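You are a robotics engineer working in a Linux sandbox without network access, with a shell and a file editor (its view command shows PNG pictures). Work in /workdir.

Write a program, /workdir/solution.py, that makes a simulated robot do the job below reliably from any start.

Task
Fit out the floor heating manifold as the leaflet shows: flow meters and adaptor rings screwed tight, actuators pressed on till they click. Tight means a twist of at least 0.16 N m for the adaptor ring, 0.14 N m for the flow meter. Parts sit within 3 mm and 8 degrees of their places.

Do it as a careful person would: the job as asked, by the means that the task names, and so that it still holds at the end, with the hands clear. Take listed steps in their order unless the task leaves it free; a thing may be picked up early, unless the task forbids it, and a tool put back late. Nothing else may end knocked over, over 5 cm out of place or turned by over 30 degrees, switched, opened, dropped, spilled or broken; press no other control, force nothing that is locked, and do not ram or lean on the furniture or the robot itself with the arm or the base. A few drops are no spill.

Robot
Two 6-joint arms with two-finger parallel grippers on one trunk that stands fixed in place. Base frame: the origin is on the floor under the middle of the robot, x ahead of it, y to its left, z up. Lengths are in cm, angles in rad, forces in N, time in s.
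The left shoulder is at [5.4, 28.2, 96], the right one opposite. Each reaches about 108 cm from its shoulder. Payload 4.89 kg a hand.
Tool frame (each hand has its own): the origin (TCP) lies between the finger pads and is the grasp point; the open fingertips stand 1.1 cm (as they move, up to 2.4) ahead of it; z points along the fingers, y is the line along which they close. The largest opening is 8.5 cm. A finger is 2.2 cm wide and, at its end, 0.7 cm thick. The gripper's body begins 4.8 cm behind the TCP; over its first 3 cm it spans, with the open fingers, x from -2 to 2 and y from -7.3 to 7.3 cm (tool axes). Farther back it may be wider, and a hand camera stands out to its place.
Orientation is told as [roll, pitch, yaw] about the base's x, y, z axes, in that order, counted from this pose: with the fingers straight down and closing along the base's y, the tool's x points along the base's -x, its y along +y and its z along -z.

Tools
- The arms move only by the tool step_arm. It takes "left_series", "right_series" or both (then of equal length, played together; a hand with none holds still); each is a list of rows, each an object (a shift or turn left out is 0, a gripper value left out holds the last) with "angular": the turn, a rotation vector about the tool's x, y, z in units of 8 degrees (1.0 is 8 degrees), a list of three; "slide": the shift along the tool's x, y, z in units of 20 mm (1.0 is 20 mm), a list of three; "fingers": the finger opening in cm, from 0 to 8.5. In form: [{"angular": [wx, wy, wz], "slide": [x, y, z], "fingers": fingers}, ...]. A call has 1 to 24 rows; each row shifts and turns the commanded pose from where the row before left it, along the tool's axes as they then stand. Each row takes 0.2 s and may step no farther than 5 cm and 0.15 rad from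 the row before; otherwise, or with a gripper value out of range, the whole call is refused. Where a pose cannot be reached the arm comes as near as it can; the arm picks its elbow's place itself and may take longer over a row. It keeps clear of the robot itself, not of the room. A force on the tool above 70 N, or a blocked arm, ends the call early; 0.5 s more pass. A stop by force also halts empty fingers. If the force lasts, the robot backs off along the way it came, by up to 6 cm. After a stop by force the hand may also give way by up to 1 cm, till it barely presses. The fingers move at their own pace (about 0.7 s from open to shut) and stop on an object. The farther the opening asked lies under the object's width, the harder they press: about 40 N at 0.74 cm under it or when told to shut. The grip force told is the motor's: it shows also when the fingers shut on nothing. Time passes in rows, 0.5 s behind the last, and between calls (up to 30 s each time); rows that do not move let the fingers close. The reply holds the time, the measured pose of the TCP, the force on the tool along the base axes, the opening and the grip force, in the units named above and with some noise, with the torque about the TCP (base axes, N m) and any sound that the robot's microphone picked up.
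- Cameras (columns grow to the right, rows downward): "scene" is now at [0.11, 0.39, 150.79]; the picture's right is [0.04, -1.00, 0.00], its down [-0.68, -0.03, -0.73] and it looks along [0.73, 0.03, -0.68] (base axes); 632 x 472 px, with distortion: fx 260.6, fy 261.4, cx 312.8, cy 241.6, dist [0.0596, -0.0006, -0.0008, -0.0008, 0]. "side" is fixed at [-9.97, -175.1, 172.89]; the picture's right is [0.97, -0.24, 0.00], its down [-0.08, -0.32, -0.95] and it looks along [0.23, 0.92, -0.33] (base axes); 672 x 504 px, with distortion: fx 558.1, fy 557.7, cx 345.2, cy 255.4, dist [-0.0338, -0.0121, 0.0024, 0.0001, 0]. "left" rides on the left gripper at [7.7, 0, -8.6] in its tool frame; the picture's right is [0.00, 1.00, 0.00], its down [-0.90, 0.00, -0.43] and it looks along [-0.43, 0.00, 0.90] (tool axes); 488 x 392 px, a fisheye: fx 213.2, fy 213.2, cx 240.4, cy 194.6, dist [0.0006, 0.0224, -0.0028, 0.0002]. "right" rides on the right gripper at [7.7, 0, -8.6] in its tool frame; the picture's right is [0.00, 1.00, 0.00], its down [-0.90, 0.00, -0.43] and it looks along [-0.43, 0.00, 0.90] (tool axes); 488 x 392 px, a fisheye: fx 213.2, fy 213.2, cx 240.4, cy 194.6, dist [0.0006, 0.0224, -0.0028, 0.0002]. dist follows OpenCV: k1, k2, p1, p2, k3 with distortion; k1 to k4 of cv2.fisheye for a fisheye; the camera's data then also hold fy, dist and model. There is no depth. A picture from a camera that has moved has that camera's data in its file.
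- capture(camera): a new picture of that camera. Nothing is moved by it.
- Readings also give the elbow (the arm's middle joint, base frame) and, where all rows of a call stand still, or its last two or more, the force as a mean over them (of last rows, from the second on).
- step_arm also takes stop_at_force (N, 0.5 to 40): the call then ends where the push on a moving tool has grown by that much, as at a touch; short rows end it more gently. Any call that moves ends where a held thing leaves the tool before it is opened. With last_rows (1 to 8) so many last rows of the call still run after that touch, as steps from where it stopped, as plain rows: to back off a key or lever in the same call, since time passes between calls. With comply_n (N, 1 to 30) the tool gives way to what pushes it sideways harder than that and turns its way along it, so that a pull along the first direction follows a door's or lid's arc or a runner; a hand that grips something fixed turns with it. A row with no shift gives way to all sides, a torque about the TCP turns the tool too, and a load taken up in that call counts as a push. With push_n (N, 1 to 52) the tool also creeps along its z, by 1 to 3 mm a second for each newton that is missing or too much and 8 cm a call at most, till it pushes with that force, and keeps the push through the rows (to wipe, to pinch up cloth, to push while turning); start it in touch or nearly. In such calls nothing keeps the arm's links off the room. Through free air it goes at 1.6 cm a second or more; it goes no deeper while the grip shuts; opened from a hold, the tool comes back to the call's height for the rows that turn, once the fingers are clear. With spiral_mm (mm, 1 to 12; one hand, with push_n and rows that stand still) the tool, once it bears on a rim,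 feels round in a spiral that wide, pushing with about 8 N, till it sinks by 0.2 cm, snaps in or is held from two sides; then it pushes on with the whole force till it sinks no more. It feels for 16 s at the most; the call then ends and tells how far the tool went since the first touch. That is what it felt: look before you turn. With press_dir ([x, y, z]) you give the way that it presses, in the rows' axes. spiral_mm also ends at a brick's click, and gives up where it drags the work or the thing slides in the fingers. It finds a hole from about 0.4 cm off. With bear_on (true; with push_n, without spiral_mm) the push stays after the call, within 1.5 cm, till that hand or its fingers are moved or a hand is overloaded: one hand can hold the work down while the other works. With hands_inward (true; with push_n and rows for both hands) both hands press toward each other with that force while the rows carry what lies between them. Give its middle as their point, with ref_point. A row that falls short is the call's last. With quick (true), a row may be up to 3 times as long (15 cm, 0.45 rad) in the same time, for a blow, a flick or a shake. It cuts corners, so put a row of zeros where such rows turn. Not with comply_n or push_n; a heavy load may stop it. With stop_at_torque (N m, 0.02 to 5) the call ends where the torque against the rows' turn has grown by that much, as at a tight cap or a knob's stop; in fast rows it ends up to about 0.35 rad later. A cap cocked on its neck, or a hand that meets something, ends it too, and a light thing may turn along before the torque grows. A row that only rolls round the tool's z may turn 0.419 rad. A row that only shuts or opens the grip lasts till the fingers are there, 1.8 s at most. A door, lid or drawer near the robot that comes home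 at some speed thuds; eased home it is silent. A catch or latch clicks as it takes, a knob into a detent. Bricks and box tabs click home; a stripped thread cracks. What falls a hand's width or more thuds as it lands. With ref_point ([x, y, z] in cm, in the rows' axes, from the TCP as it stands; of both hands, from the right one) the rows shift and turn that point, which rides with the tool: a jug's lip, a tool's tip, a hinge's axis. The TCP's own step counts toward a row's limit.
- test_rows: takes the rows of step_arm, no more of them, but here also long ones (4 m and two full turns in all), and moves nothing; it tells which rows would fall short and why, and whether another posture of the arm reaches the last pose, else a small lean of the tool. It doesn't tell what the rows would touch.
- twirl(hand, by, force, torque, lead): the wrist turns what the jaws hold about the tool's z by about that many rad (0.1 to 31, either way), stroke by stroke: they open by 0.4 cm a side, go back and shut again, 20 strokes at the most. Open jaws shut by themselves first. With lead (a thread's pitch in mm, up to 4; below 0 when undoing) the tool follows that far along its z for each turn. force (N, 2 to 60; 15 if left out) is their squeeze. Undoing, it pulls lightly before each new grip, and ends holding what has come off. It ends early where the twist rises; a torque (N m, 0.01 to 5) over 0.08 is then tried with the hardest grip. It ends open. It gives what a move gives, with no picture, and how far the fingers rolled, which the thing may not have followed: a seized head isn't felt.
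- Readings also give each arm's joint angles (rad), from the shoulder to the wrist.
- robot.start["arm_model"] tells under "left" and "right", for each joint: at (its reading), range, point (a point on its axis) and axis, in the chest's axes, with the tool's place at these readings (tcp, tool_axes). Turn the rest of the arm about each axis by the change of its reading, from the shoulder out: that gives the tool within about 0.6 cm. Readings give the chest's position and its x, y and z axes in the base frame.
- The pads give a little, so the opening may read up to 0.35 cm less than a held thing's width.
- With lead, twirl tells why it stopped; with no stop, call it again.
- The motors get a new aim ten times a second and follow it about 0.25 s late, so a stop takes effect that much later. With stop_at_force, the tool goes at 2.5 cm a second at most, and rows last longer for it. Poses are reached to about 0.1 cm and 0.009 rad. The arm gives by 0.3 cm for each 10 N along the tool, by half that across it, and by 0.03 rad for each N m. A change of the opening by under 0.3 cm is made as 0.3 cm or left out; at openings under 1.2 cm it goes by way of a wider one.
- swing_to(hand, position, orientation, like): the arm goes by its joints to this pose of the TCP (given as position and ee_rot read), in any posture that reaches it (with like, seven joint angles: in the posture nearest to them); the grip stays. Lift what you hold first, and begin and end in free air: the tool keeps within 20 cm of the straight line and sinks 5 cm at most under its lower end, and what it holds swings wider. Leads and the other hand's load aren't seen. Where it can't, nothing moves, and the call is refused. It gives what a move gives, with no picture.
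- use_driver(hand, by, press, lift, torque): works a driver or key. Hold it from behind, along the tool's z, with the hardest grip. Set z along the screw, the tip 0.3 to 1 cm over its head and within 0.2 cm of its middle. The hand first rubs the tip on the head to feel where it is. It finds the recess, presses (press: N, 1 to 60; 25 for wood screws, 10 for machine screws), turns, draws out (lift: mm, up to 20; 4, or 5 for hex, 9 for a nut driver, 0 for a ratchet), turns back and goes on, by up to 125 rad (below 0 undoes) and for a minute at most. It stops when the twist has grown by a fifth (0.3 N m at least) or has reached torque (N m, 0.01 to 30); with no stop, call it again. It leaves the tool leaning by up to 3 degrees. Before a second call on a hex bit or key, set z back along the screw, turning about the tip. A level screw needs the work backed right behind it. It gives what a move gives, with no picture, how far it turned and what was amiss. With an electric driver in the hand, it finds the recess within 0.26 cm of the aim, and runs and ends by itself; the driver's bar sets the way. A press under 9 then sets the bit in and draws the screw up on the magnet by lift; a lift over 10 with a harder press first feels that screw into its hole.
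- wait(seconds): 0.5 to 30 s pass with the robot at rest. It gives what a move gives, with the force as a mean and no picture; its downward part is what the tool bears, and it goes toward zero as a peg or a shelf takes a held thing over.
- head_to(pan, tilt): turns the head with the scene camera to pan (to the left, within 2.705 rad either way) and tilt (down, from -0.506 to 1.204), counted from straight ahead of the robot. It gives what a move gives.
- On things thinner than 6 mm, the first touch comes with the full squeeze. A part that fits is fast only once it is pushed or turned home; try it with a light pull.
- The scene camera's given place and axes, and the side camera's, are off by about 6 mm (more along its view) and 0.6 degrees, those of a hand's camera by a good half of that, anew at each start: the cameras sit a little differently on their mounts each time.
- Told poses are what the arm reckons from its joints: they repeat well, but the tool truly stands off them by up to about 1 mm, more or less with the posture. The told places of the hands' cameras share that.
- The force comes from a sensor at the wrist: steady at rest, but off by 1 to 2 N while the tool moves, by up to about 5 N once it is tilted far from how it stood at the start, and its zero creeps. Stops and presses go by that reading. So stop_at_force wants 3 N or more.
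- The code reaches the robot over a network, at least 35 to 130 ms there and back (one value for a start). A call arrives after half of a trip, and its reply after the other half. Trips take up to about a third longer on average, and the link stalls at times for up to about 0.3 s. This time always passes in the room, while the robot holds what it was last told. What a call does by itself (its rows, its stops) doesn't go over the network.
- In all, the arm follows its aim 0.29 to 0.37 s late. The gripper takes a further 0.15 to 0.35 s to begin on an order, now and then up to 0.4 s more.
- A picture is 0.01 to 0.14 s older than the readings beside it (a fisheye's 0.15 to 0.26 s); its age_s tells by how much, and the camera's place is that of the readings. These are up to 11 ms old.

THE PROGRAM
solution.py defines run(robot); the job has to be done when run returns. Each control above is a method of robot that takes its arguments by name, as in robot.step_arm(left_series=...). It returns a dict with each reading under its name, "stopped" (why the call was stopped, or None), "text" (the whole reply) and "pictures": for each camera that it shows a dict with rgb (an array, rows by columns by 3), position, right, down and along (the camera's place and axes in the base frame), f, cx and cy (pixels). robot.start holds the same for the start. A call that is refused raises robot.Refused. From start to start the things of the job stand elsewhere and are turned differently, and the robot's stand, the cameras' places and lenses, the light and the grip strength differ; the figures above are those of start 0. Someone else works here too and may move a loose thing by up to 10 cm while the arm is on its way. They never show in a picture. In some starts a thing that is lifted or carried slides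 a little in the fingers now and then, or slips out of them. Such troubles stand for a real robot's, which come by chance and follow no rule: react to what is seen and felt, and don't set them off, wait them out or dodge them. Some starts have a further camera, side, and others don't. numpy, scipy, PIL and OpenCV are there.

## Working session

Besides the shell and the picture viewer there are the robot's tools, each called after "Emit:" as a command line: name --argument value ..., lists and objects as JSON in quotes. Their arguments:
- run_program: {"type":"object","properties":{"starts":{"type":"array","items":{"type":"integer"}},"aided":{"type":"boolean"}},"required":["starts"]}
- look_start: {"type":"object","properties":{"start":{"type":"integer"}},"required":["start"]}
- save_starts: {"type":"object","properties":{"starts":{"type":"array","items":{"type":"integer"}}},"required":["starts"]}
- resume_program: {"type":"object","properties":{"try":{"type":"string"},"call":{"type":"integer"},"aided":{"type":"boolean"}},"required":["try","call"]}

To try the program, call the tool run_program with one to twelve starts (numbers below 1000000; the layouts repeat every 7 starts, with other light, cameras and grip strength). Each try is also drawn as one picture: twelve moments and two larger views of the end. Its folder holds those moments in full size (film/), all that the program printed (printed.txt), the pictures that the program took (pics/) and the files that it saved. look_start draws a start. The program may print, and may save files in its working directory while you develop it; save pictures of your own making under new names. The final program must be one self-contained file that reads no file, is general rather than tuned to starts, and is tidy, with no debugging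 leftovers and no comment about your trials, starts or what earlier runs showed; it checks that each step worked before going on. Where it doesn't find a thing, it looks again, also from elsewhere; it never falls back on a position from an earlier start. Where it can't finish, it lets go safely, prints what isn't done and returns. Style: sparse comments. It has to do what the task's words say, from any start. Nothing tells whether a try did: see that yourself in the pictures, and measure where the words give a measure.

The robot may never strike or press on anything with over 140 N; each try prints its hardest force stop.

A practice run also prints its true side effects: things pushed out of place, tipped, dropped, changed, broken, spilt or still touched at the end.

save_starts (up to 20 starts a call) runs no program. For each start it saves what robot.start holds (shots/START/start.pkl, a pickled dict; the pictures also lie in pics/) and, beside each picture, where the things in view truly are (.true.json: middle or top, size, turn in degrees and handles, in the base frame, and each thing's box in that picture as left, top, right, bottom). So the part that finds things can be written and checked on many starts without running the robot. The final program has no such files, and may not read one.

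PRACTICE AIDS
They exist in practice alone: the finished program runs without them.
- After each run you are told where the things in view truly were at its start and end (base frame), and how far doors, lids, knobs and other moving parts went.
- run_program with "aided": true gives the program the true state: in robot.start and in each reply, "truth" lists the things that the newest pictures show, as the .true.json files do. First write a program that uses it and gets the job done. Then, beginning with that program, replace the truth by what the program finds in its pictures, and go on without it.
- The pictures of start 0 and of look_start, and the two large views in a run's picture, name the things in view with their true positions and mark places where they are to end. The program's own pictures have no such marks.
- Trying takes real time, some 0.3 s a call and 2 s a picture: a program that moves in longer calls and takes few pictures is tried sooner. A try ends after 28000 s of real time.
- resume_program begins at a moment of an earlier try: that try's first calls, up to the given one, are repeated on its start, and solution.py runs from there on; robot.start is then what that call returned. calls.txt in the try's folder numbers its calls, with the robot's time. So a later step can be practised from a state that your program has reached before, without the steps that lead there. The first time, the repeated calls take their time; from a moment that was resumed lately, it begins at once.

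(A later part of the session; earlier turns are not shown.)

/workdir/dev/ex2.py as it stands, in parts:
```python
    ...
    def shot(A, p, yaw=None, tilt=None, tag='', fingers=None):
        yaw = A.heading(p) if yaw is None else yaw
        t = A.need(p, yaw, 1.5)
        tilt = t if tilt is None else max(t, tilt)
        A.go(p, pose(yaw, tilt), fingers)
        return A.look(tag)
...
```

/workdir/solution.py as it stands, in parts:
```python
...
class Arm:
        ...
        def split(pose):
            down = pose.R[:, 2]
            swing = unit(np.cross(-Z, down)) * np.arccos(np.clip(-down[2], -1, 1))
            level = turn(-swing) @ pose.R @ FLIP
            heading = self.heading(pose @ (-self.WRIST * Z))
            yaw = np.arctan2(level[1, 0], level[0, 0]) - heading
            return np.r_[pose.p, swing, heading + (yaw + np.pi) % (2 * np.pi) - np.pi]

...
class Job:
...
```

```bash
cd /workdir; cat src/c_vision.py src/d_arm.py
```

```text
# ---------------------------------------------------------------- seeing

def sample(image, uv):
    flat = uv.reshape(-1, 2).astype(np.float32)
    padded = np.pad(flat, ((0, -len(flat) % 1024 + 1024), (0, 0))).reshape(-1, 1024, 2)
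    values = cv2.remap(image, padded, None, cv2.INTER_LINEAR, borderMode=cv2.BORDER_REPLICATE)
    return values.reshape(padded.size // 2, -1)[:len(flat)].reshape(*uv.shape[:-1], image.shape[2])


class Picture:
    """A hand camera's picture; its place follows the arm's calibration as that improves."""

    def __init__(self, arm, shot):
        self.arm, self.shot, self.reading, self.gap = arm, shot, arm.reading, round(arm.gap, 1)
        rgb = cv2.GaussianBlur(shot['rgb'].astype(np.float32), (0, 0), 0.6)
        self.image = 16 * np.sqrt(rgb + 12)
        r, g, b = np.moveaxis(rgb + 8, 2, 0)
        light, redness, yellowness = (r + g + b) / 3, (r - g) / (r + g), (g - b) / (g + b)
        warmth = (r - b) / (r + b)
        bench = light > np.percentile(light, 65)
        wood_light, wood_warmth, wood_yellow = (np.median(v[bench]) for v in (light, warmth, yellowness))
        red = ramp(redness - 0.7 * np.maximum(yellowness, 0), 0.1, 0.22)
        blue = ramp(-warmth, 0.08, 0.22)
        dark = ramp(light / wood_light, 0.6, 0.4) * (1 - red) * (1 - blue)
        usual = wood_warmth + 0.35 * np.clip(1 - light / wood_light, 0, 0.5)
        plain = ramp(warmth / np.maximum(usual, 0.06), 0.8, 0.5) * (1 - blue) * (1 - red)
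        brass = ramp(yellowness - wood_yellow - 0.1 * (1 - light / wood_light), 0.04, 0.18) * (1 - red)
        self.tones = np.dstack([red, blue, plain * (1 - dark), plain * ramp(light / wood_light, 1, .8),
                                dark * ramp(warmth, 0.36, 0.24), brass]).astype(np.float32)

    @property
    def tool(self):
        return self.reading + self.arm.offset

    @property
    def camera(self):
        return self.tool @ self.arm.mount

    def pixels(self, points):
        camera, shot = self.camera, self.shot
        q = (points - camera.p) @ camera.R
        r = norm(q[..., :2]) + 1e-9
        t = np.arctan2(r, q[..., 2])
        t = t * np.polyval([*shot['dist'][3::-1], 1], t * t)
        return q[..., :2] * (t / r)[..., None] * (shot['f'], shot['fy']) + (shot['cx'], shot['cy'])

    def shows(self, points, scenery=()):
        camera, uv = self.camera, self.pixels(points)
        seen = np.all((uv > 4) & (uv < np.array(self.image.shape[1::-1]) - 5), 1)
        seen &= unit(points - camera.p) @ camera.R[:, 2] > np.cos(1.08)
        seen &= unhidden(self.tool.inverse() @ points, self.arm.mount.p, gripper(self.gap)[:-3], 0.08)
        if scenery and seen.any():
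            middle = points[seen].mean(0)
            spread = norm(points[seen] - middle).max() + 1.5
            ray = np.linspace(middle, camera.p, 20)
            near = [s for s in scenery if s.distance(ray).min() < spread]
            seen[seen] = unhidden(points[seen], camera.p, near, -0.03)
        return seen

    def edges(self, shape, pose, scenery):
        """The shape's visible edge points, their pixels and normals, and their share of all."""
        points, tangents = shape.outline(pose.inverse() @ self.camera.p)
        seen = self.shows(pose @ points, scenery)
        points, tangents = points[seen], tangents[seen]
        uv = self.pixels(pose @ points)
        along = unit(self.pixels(pose @ (points + 0.01 * tangents)) - uv)
        return points, uv, along[:, ::-1] * (1, -1), seen.mean()

    def contrast(self, uv, normals):
        return norm(sample(self.image, uv + 0.7 * normals) - sample(self.image, uv - 0.7 * normals))

    def edge_score(self, uv, normals, shifts):
        uv = uv + shifts[:, None]
        step = self.contrast(uv, normals) - 0.7 * self.contrast(uv, normals[:, ::-1] * (1, -1))
        step = np.maximum(step, 0)
        return (step / (step + 10)).mean(1)

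    def tone_score(self, shape, pose, scenery, shifts):
        points, tones, area = shape.surface(pose.inverse() @ self.camera.p)
        area = area * self.shows(pose @ points, scenery) + 1e-6
        area /= np.sqrt(np.bincount(tones, area)[tones])
        uv = self.pixels(pose @ points) + shifts[:, None]
        values = sample(self.tones, uv)[:, np.arange(len(tones)), tones]
        score = sum(area[tones == t].sum() * np.sqrt(np.average(values[:, tones == t], 1, area[tones == t]))
                    for t in set(tones))
        return (score / area.sum()) ** 2


def likeness(shape, pose, pictures, scenery, shifts=np.zeros((1, 3))):
    """How well edges and colours bear out the shape at each shift from the pose."""
    middle = pose @ (shape.height / 2 * Z)
    total, weight, used = np.zeros((2, len(shifts))), 0.0, 0
    for picture in sorted(pictures, key=lambda p: norm(p.camera.p - middle)):
        if used == 4 or not picture.shows(middle[None])[0]:
            continue
        _, uv, normals, share = picture.edges(shape, pose, scenery)
        if share > 0.45:
            used += 1
            moves = picture.pixels(middle + shifts) - picture.pixels(middle)
            w = (share * 25 / norm(picture.camera.p - middle)) ** 2
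            total += w * np.array([picture.edge_score(uv, normals, moves),
                                   picture.tone_score(shape, pose, scenery, moves)])
            weight += w
    return total / (weight + 0.1)


def adjust(x, sights, windows, stiffness):
    """Fits x so that the edges of sights(x), a list of (picture, shape, pose, scenery), meet the
    pictures' edges. Gives x and the share of edge points that agree."""
    start = x = np.array(x, float)
    for window in windows:
        matches, steps = [], np.arange(-window, window + 0.01, 0.2)
        for picture, shape, pose, scenery in sights(x):
            points, uv, normals, _ = picture.edges(shape, pose, scenery)
            line = uv[:, None] + steps[:, None] * normals[:, None]
            contrast = picture.contrast(line, normals[:, None])
            best = (contrast * (1 - 0.3 * (steps / window) ** 2)).argmax(1)
            good = (best > 0) & (best < len(steps) - 1) & (contrast.max(1, initial=0) > 6)
            trust = np.sqrt(np.minimum(contrast.max(1, initial=0) / 25, 1))
            matches.append((points[good], line[np.arange(len(uv)), best][good],
                            (normals * trust[:, None])[good], len(uv)))

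        def misses(x):
            rows = [((s[0].pixels(s[2] @ m[0]) - m[1]) * m[2]).sum(1) for s, m in zip(sights(x), matches)]
            return np.concatenate(rows)

        def cost(x):
            miss = misses(x) / 0.5
            return np.r_[np.sign(miss) * np.sqrt(np.log1p(miss ** 2)), (x - start) * stiffness]

        x = x + least_squares(lambda d: cost(x + d), 0 * x, max_nfev=12, x_scale='jac').x
    return x, (np.abs(misses(x)) < 0.7).sum() / (sum(m[3] for m in matches) + 10)


def tone_map(pictures, points, scenery=()):
    """The tones at the points, averaged over the pictures that show them."""
    total, weight = np.zeros((len(points), 6)), np.full(len(points), 0.05)
    for picture in pictures:
        w = picture.shows(points, scenery) * (25 / norm(points - picture.camera.p)) ** 2
        total += w[:, None] * sample(picture.tones, picture.pixels(points))
        weight += w
    return total / weight[:, None]


def plan_grid(xs, ys, z, step):
    x, y = np.meshgrid(np.arange(*xs, step), np.arange(*ys, step), indexing='ij')
    return np.stack([x, y, np.full(x.shape, z)], -1)


def spot_manifold(pictures, bench):
    """The manifold's rough pose, from its coloured handles, chrome bars and brass fittings."""
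    scores = []
    bars = []
    for lift in (0, 2):
        grid = plan_grid((50, 115), (-60, 60), bench + 8.8 + lift, 0.4)
        tones = tone_map(pictures, grid.reshape(-1, 3)).reshape(*grid.shape[:2], 6)
        bars.append(cv2.GaussianBlur(tones.astype(np.float32), (0, 0), 1.2))
    places = plan_grid((60, 100), (-40, 36), bench, 0.4).reshape(-1, 3)
    chrome = [(0, y) for y in (-9, -3, 3, 9.5)]
    brass = [(0, y) for y in (-7.2, -4.8, -1.2, 1.2, 4.8, 7.2, 12, 14.5, 19)]
    handle = [(x, 17) for x in (-1.6, 0, 1.6)]
    for yaw in np.arange(-0.6, 0.61, 0.04):
        score = 0
        for tones, back, colour in zip(bars, (0, 11), (BLUE, RED)):
            for marks, tone in ((chrome, [PALE, GREY]), (brass, [BRASS]), (handle, [colour])):
                marks = (np.array(marks) + (back, 0)) @ turn(yaw * Z)[:2, :2].T
                cells = (places[:, None, :2] + marks - grid[0, 0, :2]) / 0.4
                score += sample(tones[..., tone], cells[..., ::-1]).max(-1).mean(1)
        scores.append((score.max() / 6, Pose(places[score.argmax()], turn(yaw * Z))))
    return max(scores, key=lambda s: s[0])


def calibrate(arm, pictures, manifold, scenery):
    """Fits the camera's mount and the arm's offset to the manifold's sockets. Gives the manifold's
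    pose as this arm sees it, and the share of edge points that agree."""
    mount = arm.mount

    def place(x):
        arm.mount = mount @ Pose(x[:3], turn(x[3:6] / 20))
        return Pose(manifold.p + x[6:9], turn(x[9] / 10 * Z) @ manifold.R)

    def sights(x):
        frame = place(x)
        hiding = [s.at(frame) for s in scenery]
        return [(picture, SOCKETS[k][0], Pose(frame @ SOCKETS[k][1], frame.R), hiding)
                for picture, k in pairs]

    pairs = [(picture, k) for picture in pictures for k, (_, p) in enumerate(SOCKETS)
             if unit(picture.camera.p - manifold @ p)[2] > 0.55]
    x = np.zeros(10)
    stiffness = np.array([1, 1, 1, 2, 2, 2, .2, .2, .5, .2])
    for reach in (1.1, 0.5, 0.2):
        marks = []
        for picture, shape, pose, hiding in sights(x):
            _, uv, normals, share = picture.edges(shape, pose, hiding)
            scale = picture.shot['f'] / norm(picture.camera.p - pose.p)
            shifts = square(reach * scale, max(reach * scale / 14, 0.4))
            marks.append(picture.pixels(pose.p) + shifts[picture.edge_score(uv, normals, shifts).argmax()]
                         if share > 0.8 else None)

        def misses(x):
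            frame = place(x)
            return np.concatenate([picture.pixels(frame @ SOCKETS[k][1]) - mark for (picture, k), mark
                                   in zip(pairs, marks) if mark is not None] + [x * stiffness])

        x = least_squares(misses, x, loss='soft_l1', f_scale=0.5).x
        x = least_squares(misses, x, loss='cauchy', f_scale=1.0).x
    x, agreement = adjust(x, sights, (2, 1.4), stiffness)
    return place(x), agreement


def best_shift(shape, pose, pictures, scenery, reach, step):
    shifts = np.pad(square(reach, step), ((0, 0), (0, 1)))
    edge, tone = likeness(shape, pose, pictures, scenery, shifts)
    score = edge * (0.4 + tone)
    return score.max(), pose + shifts[score.argmax()]


def blobs(level, grid, size, count):
    """The places on the grid where the level stands out most in a patch of that size."""
    size = size / (grid[1, 0, 0] - grid[0, 0, 0])
    level = np.minimum(level, 1).astype(np.float32)
    level = cv2.GaussianBlur(level, (0, 0), 0.6 * size) - 0.7 * cv2.GaussianBlur(level, (0, 0), 1.6 * size)
    peaks = (level == maximum_filter(level, int(1.6 * size) | 1)) & (level > 0.015)
    return grid[peaks][np.argsort(-level[peaks])[:count]]


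def bench_map(pictures, grid):
    """Which cells of the grid lie on the bench top rather than over the grey floor."""
    tones = tone_map(pictures, grid.reshape(-1, 3)).reshape(*grid.shape[:2], 6)
    floor = (tones[..., GREY] + tones[..., DARK] > 0.4).astype(np.uint8)
    floor = cv2.morphologyEx(floor, cv2.MORPH_CLOSE, np.ones((3, 3)))
    return cv2.dilate(cv2.morphologyEx(floor, cv2.MORPH_OPEN, np.ones((17, 17))), np.ones((5, 5))) == 0


# ---------------------------------------------------------------- the arms

@lru_cache(None)
def hand_skin(gap):
    solids = gripper(gap)
    return np.vstack([s.skin(0.6 if s.pose.p[2] > -5 else 1.3) for s in solids])


class Arm:
    REACH, SIDESTEP, LINK, WRIST = 81.7, 13.4, 10.0, 24.2

    def __init__(self, robot, side):
        self.robot, self.side = robot, side
        self.sign = 1 if side == 'right' else -1
        start = robot.start
        chest = Pose(np.array(start['chest position']), np.array(start['chest axes']).T)
        self.base = chest @ start['arm_model'][side]['point'][0]
        self.offset, self.mount, self.load = np.zeros(3), None, None
        self.read(start)

    def read(self, reply):
        def value(name):
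            return np.array(reply[f'{self.side}_{name}'], float)

        self.reading = Pose(value('position'), Rotation.from_euler('xyz', value('ee_rot')).as_matrix() @ FLIP)
        self.force, self.torque = value('contact_force'), value('wrist_torque')
        self.gap = float(value('finger_gap'))
        self.stopped, self.text = reply['stopped'] or '', reply['text']

    @property
    def tool(self):
        return self.reading + self.offset

    def look(self):
        shot = self.robot.capture(camera=self.side)['pictures'][self.side]
        if self.mount is None:
            axes = np.array([shot['right'], shot['down'], shot['along']]).T
            self.mount = self.reading.inverse() @ Pose(np.array(shot['position']), axes)
        return Picture(self, shot)

    def heading(self, point):
        d = (point - self.base)[:2]
        return np.arctan2(d[1], d[0]) - self.sign * np.arcsin(self.SIDESTEP / norm(d))

    def wrist(self, pose):
        """The wrist's centre, the way of its link, and the arm's forward and sideways directions."""
        centre = pose @ (-self.WRIST * Z)
        forward, sideways, _ = turn(self.heading(centre) * Z).T
        return centre, unit(np.cross(pose.R[:, 2], sideways)), forward, sideways

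    def slack(self, pose):
        centre, link, forward, _ = self.wrist(pose)
        span = centre - self.LINK * link - self.base
        return self.REACH - np.hypot(span @ forward, span[2])

    def reaches(self, pose):
        link = self.wrist(pose)[1] @ pose.R
        return self.slack(pose) > 1.6 and abs(np.arctan2(link[1], -link[0])) < 2.85 and pose.R[2, 2] < -0.4

    def within_reach(self, pose):
        for _ in range(4):
            pose = pose + self.wrist(pose)[2] * 1.1 * min(self.slack(pose) - 1.5, 0)
        return pose

    def clearance(self, pose, gap, solids, carried=None):
        """The least distance from the hand, the wrist and the carried points to the solids."""
        centre, link, _, sideways = self.wrist(pose)
        bend = centre - self.LINK * link
        joints = np.vstack([np.linspace(pose @ (-15 * Z), pose @ (-29 * Z), 5),
                            np.linspace(centre, bend - 2 * link, 4),
                            np.linspace(bend, bend - 17 * self.sign * sideways, 6)])
        points = hand_skin(round(gap, 1))
        points = pose @ (points if carried is None else np.vstack([points, carried]))
        middle, least = pose @ (-4 * Z), 3.0
        for solid in solids:
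            away = solid.distance(middle)
            if away < 15:
                least = min(least, solid.distance(points).min())
            if away < 36:
                least = min(least, solid.distance(joints).min() - 4.8)
        return least

    def rows(self, poses, step=4.6, least=1):
        rows, here = [], self.tool
        for pose in poses:
            vector = Rotation.from_matrix(here.R.T @ pose.R).as_rotvec()
            count = int(np.ceil(max(norm(pose.p - here.p) / step, norm(vector) / 0.149, least)))
            for i in range(count):
                slide = (pose.p - here.p) / count @ here.R @ turn(vector * i / count)
                rows.append({'slide': (slide / 2).tolist(),
                             'angular': (vector / count / np.radians(8)).tolist()})
            here = pose
        return rows

    def play(self, rows, **options):
        for i in range(0, len(rows), 24):
            self.read(self.robot.step_arm(**{f'{self.side}_series': rows[i:i + 24]}, **options))
            if self.stopped:
                break
        if self.load and (self.gap < self.load.kind.width - 0.6 or 'left the tool' in self.stopped):
            raise Trouble(f'the {self.load.kind.name} slipped out of the fingers')

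    def move(self, poses, fingers=None, step=4.6, rest=2, **options):
        rows = self.rows(poses, step)
        if fingers is not None:
            rows[0]['fingers'] = fingers
        self.play(rows + [{}] * rest, **options)

    def fingers(self, gap):
        self.play([{'fingers': gap}])

    def between(self, a, b):
        """Poses from a to b that never wind the last joint through its stop."""
        def split(pose):
            down = pose.R[:, 2]
            swing = unit(np.cross(-Z, down)) * np.arccos(np.clip(-down[2], -1, 1))
            level = turn(-swing) @ pose.R @ FLIP
            heading = self.heading(pose @ (-self.WRIST * Z))
            yaw = np.arctan2(level[1, 0], level[0, 0]) - heading
            return np.r_[pose.p, swing, heading + (yaw + np.pi) % (2 * np.pi) - np.pi]

        a, b = split(a), split(b)
        angle = np.hypot(1.1 * norm(b[3:6] - a[3:6]), b[6] - a[6])
        count = int(np.ceil(max(norm(b[:3] - a[:3]) / 4.4, angle / 0.14, 1)))
        return [self.within_reach(Pose(v[:3], turn(v[3:6]) @ attitude(v[6], 0)))
                for v in np.linspace(a, b, count + 1)]
```

```bash
cd /workdir; cat src/e_plan.py src/f_job.py; cat dev/lib.py dev/t2.py dev/t4.py
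```

```text
# ---------------------------------------------------------------- choosing grips

class Part:
    def __init__(self, kind, pose, fitted=False):
        self.kind, self.pose, self.fitted = kind, pose, fitted

    @property
    def solids(self):
        return [s.at(self.pose) for s in self.kind.shape.solids]

    @property
    def middle(self):
        return self.pose @ (self.kind.shape.height / 2 * Z)


# way: the tool's poses from the grip out to where it can rise freely.
Approach = namedtuple('Approach', 'cost way')
Plan = namedtuple('Plan', 'cost arm part hold pick put')
YAWS = sorted(np.arange(-2.8, 2.81, 0.175), key=abs)
RISES = (1.2, 2.5, 4, 6, 8, 10.5, 13)
PLAY = 0.8


def grip_on(kind, tilt, aside=0.0):
    """The tool's pose in the part's frame, with the part's axis that far off the pads' middle."""
    inset = np.clip(0.9 * np.tan(tilt), -0.6, 0.6) + aside
    height = kind.low + 1.1 * abs(np.sin(tilt)) - inset * np.sin(tilt)
    axes = attitude(0, tilt)
    return Pose(height * Z - axes @ (inset, 0, fingertip(kind.width)), axes)


def grips(kind):
    """Grips and their costs, the plainest first."""
    found = [(abs(t) * (1.2 if t < 0 else 1), grip_on(kind, t)) for t in np.arange(-0.84, 0.85, 0.06)]
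    found += [(abs(t) + 0.5, grip_on(kind, t, aside))
              for t, aside in product(np.arange(-0.24, 0.25, 0.06), (-0.6, 0.6))]
    return sorted(found, key=lambda f: f[0])


def spun(pose, yaw):
    return Pose(pose.p, pose.R @ turn(yaw * Z))


def crowding(clearance):
    return np.inf if clearance < -0.1 else 0.6 * max(0.8 - clearance, 0) + 4 * max(0.3 - clearance, 0)


def approach(arm, kind, place, grip, solids, limit, top, loose=False):
    """The best way for the open hand to and from a grip on a part at that place, up to the height
    top. A loose part may be drawn out sideways from under what overhangs it."""
    best = Approach(limit, None)
    gap = kind.width + PLAY
    carried = grip.inverse() @ kind.shape.skin
    ahead = arm.heading(place.p) - np.arctan2(place.R[1, 0], place.R[0, 0])
    for yaw in YAWS:
        tool = spun(place, ahead + yaw) @ grip
        cost = 0.12 * abs(yaw)
        if cost >= best.cost:
            break
        if not (arm.reaches(tool) and arm.reaches(tool + max(top - tool.p[2], 0) * Z)):
            continue
        snug = arm.clearance(tool, gap, solids)
        for shift in (0, 1, -1, 2.2, -2.2, 4, -4) if loose else (0,):
            way = [tool, tool + (shift * unit(np.cross(tool.R[:, 1], Z)) + 0.3 * Z)][:2 if shift else 1]
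            least, base = snug, cost + 0.1 * abs(shift)
            for rise in (0, *RISES)[not shift:]:
                raised = way[-1] + rise * Z
                if base + crowding(least) >= best.cost or (shift and rise < 7 and not arm.reaches(raised)):
                    break
                least = min(least, arm.clearance(raised, gap, solids))
                if loose:
                    least = min(least, 0.25 + min(s.distance(raised @ carried).min() for s in solids))
            else:
                if base + crowding(least) < best.cost:
                    best = Approach(base + crowding(least), way)
    return best


def plan_carry(arms, parts, goal, around_goal):
    """The best arm, part and grip to bring one of the parts to the goal. Each part comes with the
    solids around it and whether it is loose rather than standing in a hole."""
    best = Plan(3.5, *[None] * 5)
    kind, top = parts[0][0].kind, goal.p[2] + 7
    for (cost, grip), (arm, handicap) in product(grips(kind), arms):
        cost += handicap
        put = approach(arm, kind, goal, grip, around_goal, best.cost - cost, top + kind.low + 2)
        for part, solids, loose in parts if put.way else ():
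            pick = approach(arm, kind, part.pose, grip, solids, best.cost - cost - put.cost, top, loose)
            if pick.way:
                best = Plan(cost + put.cost + pick.cost, arm, part, grip.inverse(), pick.way, put.way)
    return best if best.arm else None


def plan_strokes(arms, kind, place, solids):
    """The arm, grip and span of yaws for turning a part about its upright axis."""
    best = (np.inf, None)
    gap = kind.width + 0.7
    for tilt, (arm, handicap) in product(np.arange(0, 0.75, 0.07), arms):
        if tilt + handicap + 0.8 >= best[0]:
            continue
        grip, run = grip_on(kind, tilt), []
        for yaw in arm.heading(place.p) + np.arange(-2.61, 2.62, 0.145):
            tool = spun(place, yaw) @ grip
            room = arm.clearance(tool, gap, solids) if arm.reaches(tool) else 0
            run = (run + [(yaw, room)])[-21:] if room > 0.15 else []
            for first in range(0, len(run) - 3, 2):
                span = yaw - run[first][0]
                cost = tilt + handicap + 2.4 / span + crowding(min(r for _, r in run[first:]) + 0.2)
                if cost < best[0]:
                    best = (cost, (arm, grip, run[first][0], yaw))
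    return best[1]


# ---------------------------------------------------------------- the job

BENCH_HEIGHT = 74.0
TIGHT = 0.28


def note(*a): pass


class Job:
    def __init__(self, robot):
        self.robot = robot
        self.arms = [Arm(robot, 'right'), Arm(robot, 'left')]
        self.manifold = self.tray = self.on_bench = self.active = None
        self.parts = []

    # -------- what stands where

    @property
    def bench(self):
        return self.manifold.p[2] if self.manifold else BENCH_HEIGHT

    def scenery(self, *without):
        solids = [s.at(self.manifold) for s in MANIFOLD] + ([TRAY.at(self.tray)] if self.tray else [])
        return solids + [s for part in self.parts if part not in without for s in part.solids]

    def obstacles(self, *without, socket=None):
        """Like scenery, with the bench; the tops that are known well count for less."""
        solids = [s.at(self.manifold) for s in MANIFOLD
                  if socket is None or norm((s.pose.p - socket)[:2]) > 0.1 or not s.round]
        solids += [TRAY.at(self.tray + -0.5 * Z)] if self.tray else []
        solids.append(box((0, 200), (-150, 150), (0, self.bench - 0.5)))
        return solids + [s for part in self.parts if part not in without for s in part.solids]

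    def seat(self, step, height):
        return self.manifold @ Pose(step.socket + height * Z, UPRIGHT)

    # -------- moving

    def parking(self, arm):
        return Pose(np.array([52, -48 * arm.sign, self.bench + 32]), attitude(0, 0))

    def use(self, arm):
        if self.active not in (None, arm):
            self.travel(self.active, self.parking(self.active))
        self.active = arm

    def travel(self, arm, goal, fingers=None):
        """Takes the hand up, across and down to the goal."""
        solids = self.obstacles(arm.load) + [box((0, 200), (-150, 150), (0, self.bench + 7.5))]
        here, gap = arm.tool, max(arm.gap, fingers or 0)
        carried = None
        if arm.load:
            carried = arm.hold @ arm.load.kind.shape.skin
        for height in np.arange(min(here.p[2], goal.p[2]), self.bench + 40, 1.5):
            across = arm.between(*(p + max(height - p.p[2], 0) * Z for p in (here, goal)))
            if all(arm.clearance(pose, gap, solids, carried) > 1.2 for pose in across):
                break
        if norm(across[0].p - here.p) < 0.1:
            across = across[1:]
        elif fingers is not None and fingers > arm.gap + 0.3:
            arm.move(across[:1], rest=0)
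            across = across[1:]
        arm.move(across + [goal] * bool(norm(across[-1].p - goal.p) > 0.01), fingers)
        if arm.stopped or norm(arm.tool.p - goal.p) > 1:
            raise Trouble(f'the {arm.side} hand did not get through')

    def view(self, arm, target, yaw, tilt, distance):
        """A picture of the target from about that far and that way."""
        axes = attitude(arm.heading(target) + yaw, tilt)
        pose = arm.within_reach(Pose(target - distance * axes[:, 2], axes))
        solids = self.obstacles(arm.load)
        while arm.clearance(pose, 8.5, solids) < 2.5:
            pose = arm.within_reach(pose + Z)
        self.use(arm)
        self.travel(arm, pose, 8.5)
        return arm.look()

    def move_both(self, goals):
        ways = [arm.between(arm.tool, goal)[-1:] for arm, goal in zip(self.arms, goals)]
        count = max(len(arm.rows(way)) for arm, way in zip(self.arms, ways))
        series = [[{**row, 'fingers': 8.5} for row in arm.rows(way, least=count) + [{}] * 2]
                  for arm, way in zip(self.arms, ways)]
        for i in range(0, count + 2, 24):
            reply = self.robot.step_arm(right_series=series[0][i:i + 24], left_series=series[1][i:i + 24])
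            for arm in self.arms:
                arm.read(reply)

    # -------- finding things

    def survey(self, shift=0.0):
        """Pictures of the whole bench from both hands."""
        if self.active:
            self.use(None)
        pictures = []
        for x, y, z, yaw, tilt in ((73, 43, 25, 0, 0), (90, 43, 24, 0, .1), (90, 19, 24, 0, .1),
                                   (74, 17, 27, 0, 0), (84, 20, 25, 1.5, 0), (52, 48, 32, 0, 0)):
            self.move_both([Pose(np.array([x + shift, (shift - y) * arm.sign, self.bench + z]),
                                 attitude(yaw * arm.sign, tilt)) for arm in self.arms])
            if z < 30:
                pictures += [arm.look() for arm in self.arms]
        return pictures

    def calibrate(self, arm, overview):
        target = self.manifold @ (3, np.clip(-40 * arm.sign - self.manifold.p[1], -3, 6), 9.6)
        views = ((0, .75, 7), (0, 0, 6), (-1.5, 0, 7), (1.5, 0, 7), (.6, .5, 6), (-.6, .5, 8))
        pictures = [self.view(arm, target, -yaw * arm.sign, *rest) for yaw, *rest in views]
        seen, agreement = calibrate(arm, pictures + overview, self.manifold, MANIFOLD)
        note('calibrated', arm.side, seen.p, agreement, arm.mount.p)
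        if agreement < 0.55:
            raise Trouble(f'the {arm.side} camera does not agree with the manifold')
        return seen

    def find_manifold(self):
        pictures = []
        for shift in (0, -4, 4):
            pictures += self.survey(shift)
            score, pose = spot_manifold(pictures, self.bench)
            if score > 0.4:
                break
        else:
            raise Trouble('the manifold is not to be seen')
        self.manifold = pose
        for arm in self.arms[::-1]:
            seen = self.calibrate(arm, [p for p in pictures if p.arm is arm][2:4])
            if arm.side == 'left':
                self.manifold = seen
            else:
                arm.offset = arm.offset + self.manifold.p - seen.p
        self.on_bench = bench_map(pictures, self.grid(0))
        return pictures

    def grid(self, height):
        return plan_grid((45, 112), (-75, 66), self.bench + height, 0.5)

    def missing(self):
        kinds = [step.kind for step in STEPS]
        for part in self.parts:
            kinds.remove(part.kind)
        return kinds

    def find_standing(self, pictures):
        """Adds the missing parts that the pictures show standing on the bench or in the tray."""
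        scenery, found = self.scenery(), []
        for kind in {kind.name: kind for kind in self.missing()}.values():
            grid = self.grid(kind.stand + kind.band)
            level = np.zeros(grid.shape[:2])
            level[self.on_bench] = tone_map(pictures, grid[self.on_bench], scenery)[:, kind.tones].sum(1)
            for point in blobs(level, grid, kind.shape.radius, 14):
                if min(s.distance(point) for s in scenery) > 0.3:
                    pose = Pose(point - kind.band * Z, UPRIGHT)
                    hole = [box((-3, 3), (-3, 3), (0, 2.6 - kind.stand)).at(pose)] * (kind.stand > 0)
                    score, pose = best_shift(kind.shape, pose, pictures, scenery + hole, 1.4, 0.2)
                    found.append((score / kind.usual, Part(kind, pose)))
        for score, part in sorted(found, key=lambda f: -f[0]):
            room = [norm((part.pose.p - other.pose.p)[:2]) - other.kind.shape.radius for other in self.parts]
            if score > 0.6 and part.kind in self.missing() and min(room, default=9) > 0.8:
                self.parts.append(part)
                note('found', part.kind.name, part.pose.p, score)
        self.place_tray()

    def place_tray(self):
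        dials = [part.pose.p for kind in (RED_DIAL, BLUE_DIAL) for part in self.parts
                 if part.kind is kind and not part.fitted]
        if len(dials) == 2 and abs(norm(dials[1] - dials[0]) - 7) < 1:
            along = unit((dials[1] - dials[0]) * (1, 1, 0))
            self.tray = Pose(np.r_[np.mean(dials, 0)[:2], self.bench],
                             np.array([np.cross(along, Z), along, Z]).T)

    def look_again(self, pictures=None):
        self.parts = [part for part in self.parts if part.fitted]
        self.find_standing(pictures or self.survey())

    def locate(self, part, picture, reach):
        """Corrects a part's place by the picture; says whether it is still about there."""
        shape, scenery = part.kind.shape, self.scenery(part)
        score, pose = best_shift(shape, part.pose, [picture], scenery, reach, 0.1)
        note('locate', part.kind.name, score / part.kind.usual, pose.p - part.pose.p)
        if score < 0.55 * part.kind.usual:
            return False
        x, agreement = adjust([0, 0], lambda x: [(picture, shape, pose + (*x, 0), scenery)], (2, 1.4), 1)
        part.pose = pose + (*x, 0)
        note('  refined', x, agreement)
        return True

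    # -------- handling

    def arm_choice(self):
        return [(arm, 0.1 * (arm is not self.active)) for arm in self.arms]

    def plan(self, step):
        parts = [(part, self.obstacles(part), not part.kind.stand) for part in self.parts
                 if part.kind is step.kind and not part.fitted]
        plan = parts and plan_carry(self.arm_choice(), parts, self.seat(step, step.rest),
                                    self.obstacles(socket=step.socket))
        if not plan:
            raise Trouble(f'no {step.kind.name} is found within reach')
        return plan

    def pick(self, plan):
        arm, part, kind = plan.arm, plan.part, plan.part.kind
        self.use(arm)
        tips = plan.pick[-1] @ (fingertip(kind.width) * Z)
        rise = max(self.bench + 9.5 - tips[2], 5) * Z
        self.travel(arm, plan.pick[-1] + rise, 7)
        before = part.pose.p
        if not self.locate(part, arm.look(), 1.0):
            raise Trouble(f'the {kind.name} is no longer where it was')
        way = [pose + (part.pose.p - before) for pose in plan.pick]
        arm.move([way[-1] + rise], kind.width + PLAY, rest=4)
        arm.move(way[::-1], step=0.5, stop_at_force=6)
        note('at grip', arm.tool.p - way[0].p, arm.force, arm.stopped)
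        if arm.stopped:
            raise Trouble(f'the fingers met something on their way to the {kind.name}')
        arm.fingers(0)
        note('gripped', arm.gap, arm.force)
        if abs(arm.gap - kind.width) > 0.35:
            raise Trouble(f'the fingers missed the {kind.name}')
        arm.load, arm.hold = part, plan.hold
        arm.play([{}] * 2)
        self.check_hold(arm, arm.look())
        arm.move(way[1:] + [way[-1] + 2.5 * Z], step=0.8, rest=0)

    def check_hold(self, arm, picture):
        shape = arm.load.kind.shape
        centre = arm.hold @ (arm.load.kind.low * Z)

        def held(x):
            twist = turn(x[2] / 3 * Y)
            return Pose(centre + (x[0], 0, x[1]) + twist @ (arm.hold.p - centre), twist @ arm.hold.R)

        x, agreement = adjust([0, 0, 0], lambda x: [(picture, shape, picture.tool @ held(x), ())], (3, 2, 1.4), 3)
        note('hold', x, agreement)

    def sight_socket(self, step, picture):
        """How far the manifold near this socket shows off its place, for the arm as it stands."""
        arm = picture.arm
        shapes = [(shape, self.manifold @ Pose(p, UPRIGHT)) for shape, p in SOCKETS]
        shapes += [(part.kind.shape, part.pose) for part in self.parts if part.fitted]
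        shapes = [s for s in shapes if norm((s[1].p - self.manifold @ step.socket)[:2]) < 7]
        hiding = self.scenery(arm.load)
        if arm.load:
            hiding += [s.at(arm.tool @ arm.hold) for s in arm.load.kind.shape.solids]

        def sights(x):
            moved = [s._replace(pose=s.pose + (*x, 0)) for s in hiding]
            return [(picture, shape, pose + (*x, 0), moved) for shape, pose in shapes]

        x, agreement = adjust([0, 0], sights, (3, 2, 1.4), 10)
        note('socket', x, agreement)
        return np.r_[x, 0] if agreement > 0.4 and norm(x) < 0.4 else np.zeros(3)

    def put(self, step, plan):
        arm, part = plan.arm, plan.arm.load
        tool = plan.put[0]
        self.travel(arm, tool + (step.clear - step.rest + 0.8) * Z)
        picture = arm.look()
        self.check_hold(arm, picture)
        shift = self.sight_socket(step, picture)
        tool, free = tool + shift, arm.force
        arm.move([tool + (step.clear - step.rest + 0.4) * Z, tool + -0.6 * Z], step=0.35, stop_at_force=8)
        short = (arm.tool.p - tool.p)
        note('put', short, arm.force - free, arm.stopped)
        if short[2] > 0.3:
            raise Trouble(f'the {part.kind.name} did not go in')
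        if part.kind is ACTUATORS:
            arm.play([{}] * 12, push_n=34, press_dir=(-Z @ arm.tool.R).tolist())
            note('press', arm.tool.p - tool.p, arm.force - free, arm.text.split('\n')[-1])
        arm.load = None
        arm.fingers(part.kind.width + PLAY)
        part.pose, part.fitted = self.seat(step, step.rest), True
        return shift

    def screw(self, step, part):
        kind = step.kind
        solids = self.obstacles(part, socket=step.socket)
        arm, grip, low, high = plan_strokes(self.arm_choice(), kind, self.seat(step, step.home), solids)
        note('strokes', arm.side, np.arccos(-grip.R[2, 2]), low, high)
        gap, lead = kind.width + 0.7, (step.rest - step.home) / (6 * np.pi)
        if arm is not self.active:
            self.withdraw(self.active)
        else:
            self.withdraw(arm)
        self.use(arm)
        middle = spun(self.seat(step, step.rest), (low + high) / 2) @ grip
        self.travel(arm, middle + 5 * Z, gap)
        shift = self.sight_socket(step, arm.look())

        def tool(yaw, turned, push=0.0):
            height = max(step.rest - lead * turned, step.home) - push
            return spun(self.seat(step, height), yaw) @ grip + shift

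        arm.move([tool((low + high) / 2, 0)], step=0.5, rest=0, stop_at_force=6)
        yaw, turned = (low + high) / 2, 0.0
        while turned < 30:
            arm.move([tool(y, turned) for y in np.linspace(yaw, high, int((high - yaw) / 0.147) + 2)[1:]])
            f0, t0 = arm.force, arm.torque
            arm.fingers(0)
            f1 = arm.force
            yaws = np.linspace(high, low, int((high - low) / 0.147) + 2)[1:]
            arm.move([tool(y, turned + high - y, 0.15) for y in yaws], stop_at_torque=0.15)
            axes = arm.tool.R @ grip.R.T
            yaw = (np.arctan2(axes[1, 0], axes[0, 0]) - low + 1) % (2 * np.pi) + low - 1
            turned += high - yaw
            note('stroke', round(turned, 2), f1 - f0, arm.force - f0, arm.torque - t0, arm.gap, arm.stopped[:60])
            if arm.stopped:
                for _ in range(6):
                    yaw -= 0.1
                    arm.move([tool(yaw, turned)], rest=3)
                    note('  tighten', arm.force - f0, arm.torque - t0)
                    if (arm.torque - t0)[2] > TIGHT:
                        break
                arm.fingers(gap)
                break
            arm.fingers(gap)
        part.pose = self.seat(step, step.home)

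    def withdraw(self, arm):
        arm.move([arm.within_reach(arm.tool + 5 * Z)], step=1.2)

    def verify(self, step, part):
        arm = self.active
        self.withdraw(arm)
        picture = arm.look()
        scenery, shape = self.scenery(part), part.kind.shape
        shifts = np.outer(np.arange(-0.6, 1.5, 0.05), Z)
        edge, tone = likeness(shape, self.seat(step, step.home), [picture], scenery, shifts)
        score = edge * (0.4 + tone)
        note('verify', shifts[score.argmax(), 2], score.max() / part.kind.usual, self.sight_socket(step, picture))

    def fit(self, step):
        plan = self.plan(step)
        part = plan.part
        note('plan', step.kind.name, plan.arm.side, round(plan.cost, 2), 'tilt', np.arccos(-plan.hold.R[2, 2]), len(plan.pick))
        self.pick(plan)
        self.put(step, plan)
        if step.kind in (METERS, RINGS):
            self.screw(step, part)
        self.verify(step, part)

    def run(self):
        self.look_again(self.find_manifold())
        for step in STEPS:
            for attempt in range(2):
                try:
                    self.fit(step)
                    break
                except Trouble as trouble:
                    print(trouble)
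                    arm = self.active
                    arm.load = None
                    arm.fingers(min(arm.gap + 1, 8.5))
                    self.withdraw(arm)
                    self.look_again()
        self.use(None)


def run(robot):
    Job(robot).run()
import glob, pickle, time, sys
from PIL import Image
for f in sorted(glob.glob('/workdir/src/[a-z]_*.py')): exec(compile(open(f).read(), f, 'exec'))
np.set_printoptions(suppress=True,linewidth=170,precision=2)
class FA:
    def __init__(s,c):
        s.offset=np.zeros(3); s.side=c['side']
        s.mount=Pose(c['p'],c['R']).inverse()@Pose(np.array(c['position']),np.array([c['right'],c['down'],c['along']]).T)
def pics(path):
    L=pickle.load(open(path,'rb')); A={}; out=[]
    for c in L:
        a=A.setdefault(c['side'],FA(c)); a.reading=Pose(c['p'],c['R']); a.gap=c['gap']; out.append(Picture(a,c))
    return A,out
def survey(s): return pics(glob.glob('/workdir/runs/0[01][09]_start%d/log.pkl'%s)[0])
def sheet(ims, cols=4, path='/tmp/a.png', labels=None):
    h=max(i.shape[0] for i in ims); w=max(i.shape[1] for i in ims)
    rows=(len(ims)+cols-1)//cols
    W=np.zeros((rows*h,cols*w,3),np.uint8)
    for k,im in enumerate(ims):
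        im=np.ascontiguousarray(im).copy()
        if labels is not None: cv2.putText(im,str(labels[k]),(3,14),0,0.45,(0,255,0),1)
        W[k//cols*h:k//cols*h+im.shape[0],k%cols*w:k%cols*w+im.shape[1]]=im
    Image.fromarray(W).save(path)
def over(pic,shape,pose,scenery=(),size=200):
    c=pose@(shape.height/2*Z); o=pic.pixels(c); r=max(14,(np.hypot(shape.radius,shape.height/2)+0.6)*213/norm(pic.camera.p-c)); S=size/2/r
    im=cv2.warpAffine(pic.shot['rgb'],np.array([[1/S,0,o[0]-r],[0,1/S,o[1]-r]]),(size,size),flags=cv2.INTER_CUBIC|cv2.WARP_INVERSE_MAP)
    for p in pic.edges(shape,pose,scenery)[1]: cv2.circle(im,tuple(np.round((p-o+r)*S).astype(int)),1,(0,255,255),-1)
    return im
from lib import *
KINDS=[METERS,COLLARS,RED_DIAL,BLUE_DIAL,INSERTS,RINGS,ACTUATORS]
def setup(s):
    A,P=survey(s); sc,M=spot_manifold(P,74.0)
    for side,a in A.items():
        F,ag=calibrate(a,[p for p in P if p.arm is a],M,MANIFOLD)
        a.offset=np.array([79.5,round((F.p[1]-8.5)/10)*10+8.5,74])-F.p
    M=Pose(F.p+a.offset,UPRIGHT)
    T={}
    for p in P:
        for t in p.shot['truth']: T[tuple(t['centre'])]=t['name']
    return A,P,M,T
if __name__=='__main__':
  for s in map(int,sys.argv[1:]):
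    A,P,M,T=setup(s); sc=[x.at(M) for x in MANIFOLD]; t0=time.time()
    print('start',s)
    for k in KINDS:
        g=plan_grid((58,104),(-66,58),74+k.stand+k.band,0.5); pts=g.reshape(-1,3)
        tm=tone_map(P,pts,sc)[:,k.tones]
        out=[]
        for c in blobs(tm,g,k.shape.radius,14):
            pose=Pose(c-k.band*Z,UPRIGHT)
            if min(x.distance(pose@(k.shape.height/2*Z)) for x in sc)<0.5: continue
            v,pose=best_shift(k.shape,pose,P,sc,1.4,0.2); v,pose=best_shift(k.shape,pose,P,sc,.2,0.1)
            e,t=likeness(k.shape,pose,P,sc)[:,0]
            d=min((np.hypot(*(pose.p[:2]-c[:2])),n) for c,n in T.items())
            out.append((v,'%s%.2f(%.2f,%.2f)%s'%('*' if d[0]<.6 and k.name in d[1] else '',v,e,t,'' if d[0]<.25 and k.name in d[1] else '[%s %.1f]'%(d[1][-6:],d[0]) if d[0]<2 else pose.p[:2].round())))
        out.sort(reverse=True); print('  ',k.name[:12].ljust(12),' '.join(o[1] for o in out[:2 if 'therm' in k.name else 5]))
    print(time.time()-t0)
from t2 import *
class FR:
    def __init__(s,n): s.start=pickle.load(open('/workdir/shots/%d/start.pkl'%n,'rb'))
def note(*a): 
    if a[0]=='found' and a[3]>0.8: return
    print('   ',*[np.round(x,2) if not isinstance(x,str) else x for x in a])
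import lib; lib.note=note
for s in map(int,sys.argv[1:]):
    A,P,M,T=setup(s); J=Job(FR(s)); J.manifold=M; t=time.time()
    J.on_bench=bench_map(P,J.grid(0)); J.look_again(P)
    print('start',s,len(J.parts),round(time.time()-t,1))
    for st in STEPS:
        t=time.time()
        try: pl=J.plan(st); part=pl.part
        except Trouble as e: print(e); continue
        J.active=pl.arm
        yw=lambda p:np.arctan2(-p.R[0,1],p.R[1,1])
        msg='%s %s %s cost %.2f tilt %.2f yaws %.1f %.1f via %d %.1fs'%(st.kind.name[-6:],part.pose.p[:2].round(),pl.arm.side[0],pl.cost,np.arcsin(pl.hold.R[0,2]*-1),yw(pl.pick[0]),yw(pl.put[0]),len(pl.pick),time.time()-t)
        part.pose=J.seat(st,st.home); part.fitted=True
        if st.kind in (METERS,RINGS):
            t=time.time(); r=plan_strokes(J.arm_choice(),st.kind,part.pose,J.obstacles(part,socket=st.socket))
            msg+=' | %s %.2f %.2f..%.2f %.1fs'%(r[0].side[0],np.arccos(-r[1].R[2,2]),r[2],r[3],time.time()-t) if r else ' NO STROKES'
            if r: J.active=r[0]
        if pl.cost>0.5: print('  ',msg)
```

```bash
cd /workdir; cat > dev/tail.py <<'EOF'


# ======== development only
import pickle as _pickle, time as _time, traceback as _tb
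np.set_printoptions(suppress=True, linewidth=200, precision=2)
_S = {'t': 0.0, 'calls': 0, 'pics': [], 'truth': None}
_F = open('notes.txt', 'w')


def note(*a):
    print('%6.1f #%d p%d' % (_S['t'], _S['calls'], len(_S['pics']) - 1),
          *[x if isinstance(x, (str, bool, type(None))) else np.round(x, 2) for x in a], file=_F, flush=True)


class _Spy:
    def __init__(self, robot):
        self._r = robot

    def __getattr__(self, name):
        f = getattr(self._r, name)
        if name in ('start', 'Refused') or not callable(f):
            return f

        def call(**k):
            r = f(**k)
            _S['calls'] += 1
            _S['t'] = r.get('t', _S['t']) or _S['t']
            if r.get('truth'):
                _S['truth'] = r['truth']
            extra = [l for l in r.get('text', '').split('\n') if 'heard' in l]
            if r.get('stopped') or extra:
                note('    [reply]', str(r.get('stopped'))[:110], ' '.join(extra)[-80:])
            return r
        return call


_look = Arm.look


def _logged_look(self):
    p = _look(self)
    c = {k: v for k, v in p.shot.items()}
    c.update(side=self.side, p=self.reading.p, R=self.reading.R, gap=self.gap, truth=_S['truth'], t=_S['t'],
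             offset=self.offset.copy(), mount=tuple(self.mount), calls=_S['calls'],
             load=self.load and (self.load.kind.name, tuple(self.hold)))
    job = _S.get('job')
    if job and job.manifold:
        c.update(manifold=tuple(job.manifold), tray=job.tray and tuple(job.tray),
                 parts=[(q.kind.name, tuple(q.pose), q.fitted, q is self.load) for q in job.parts])
    _S['pics'].append(c)
    return p


Arm.look = _logged_look


def run(robot):
    t0 = _time.process_time()
    try:
        _S['job'] = job = Job(_Spy(robot))
        job.run()
    except Exception:
        print(_tb.format_exc()[-900:])
    finally:
        note('end', _time.process_time() - t0)
        _pickle.dump(_S['pics'], open('log.pkl', 'wb'))
EOF
cat > dev/build.sh <<'EOF'
#!/bin/bash
cd /workdir
cat src/[a-z]_*.py > solution.py
[ "$1" = final ] || cat dev/tail.py $1 >> solution.py
python -m py_compile solution.py && wc -l solution.py
EOF
chmod +x dev/build.sh; dev/build.sh; nproc; free -g | head -2; df -h /workdir | tail -1; ls runs
```

```text
1138 solution.py
2
               total        used        free      shared  buff/cache   available
Mem:               3           0           3           0           0           3
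/dev/vda        252G  1.8G   80G   3% /
002_start0
003_start0
004_start0
005_start0
006_start0
007_start0
008_start0
009_start1
009_start2
009_start3
009_start4
010_start0
010_start10
010_start11
010_start5
010_start6
010_start7
010_start8
010_start9
```

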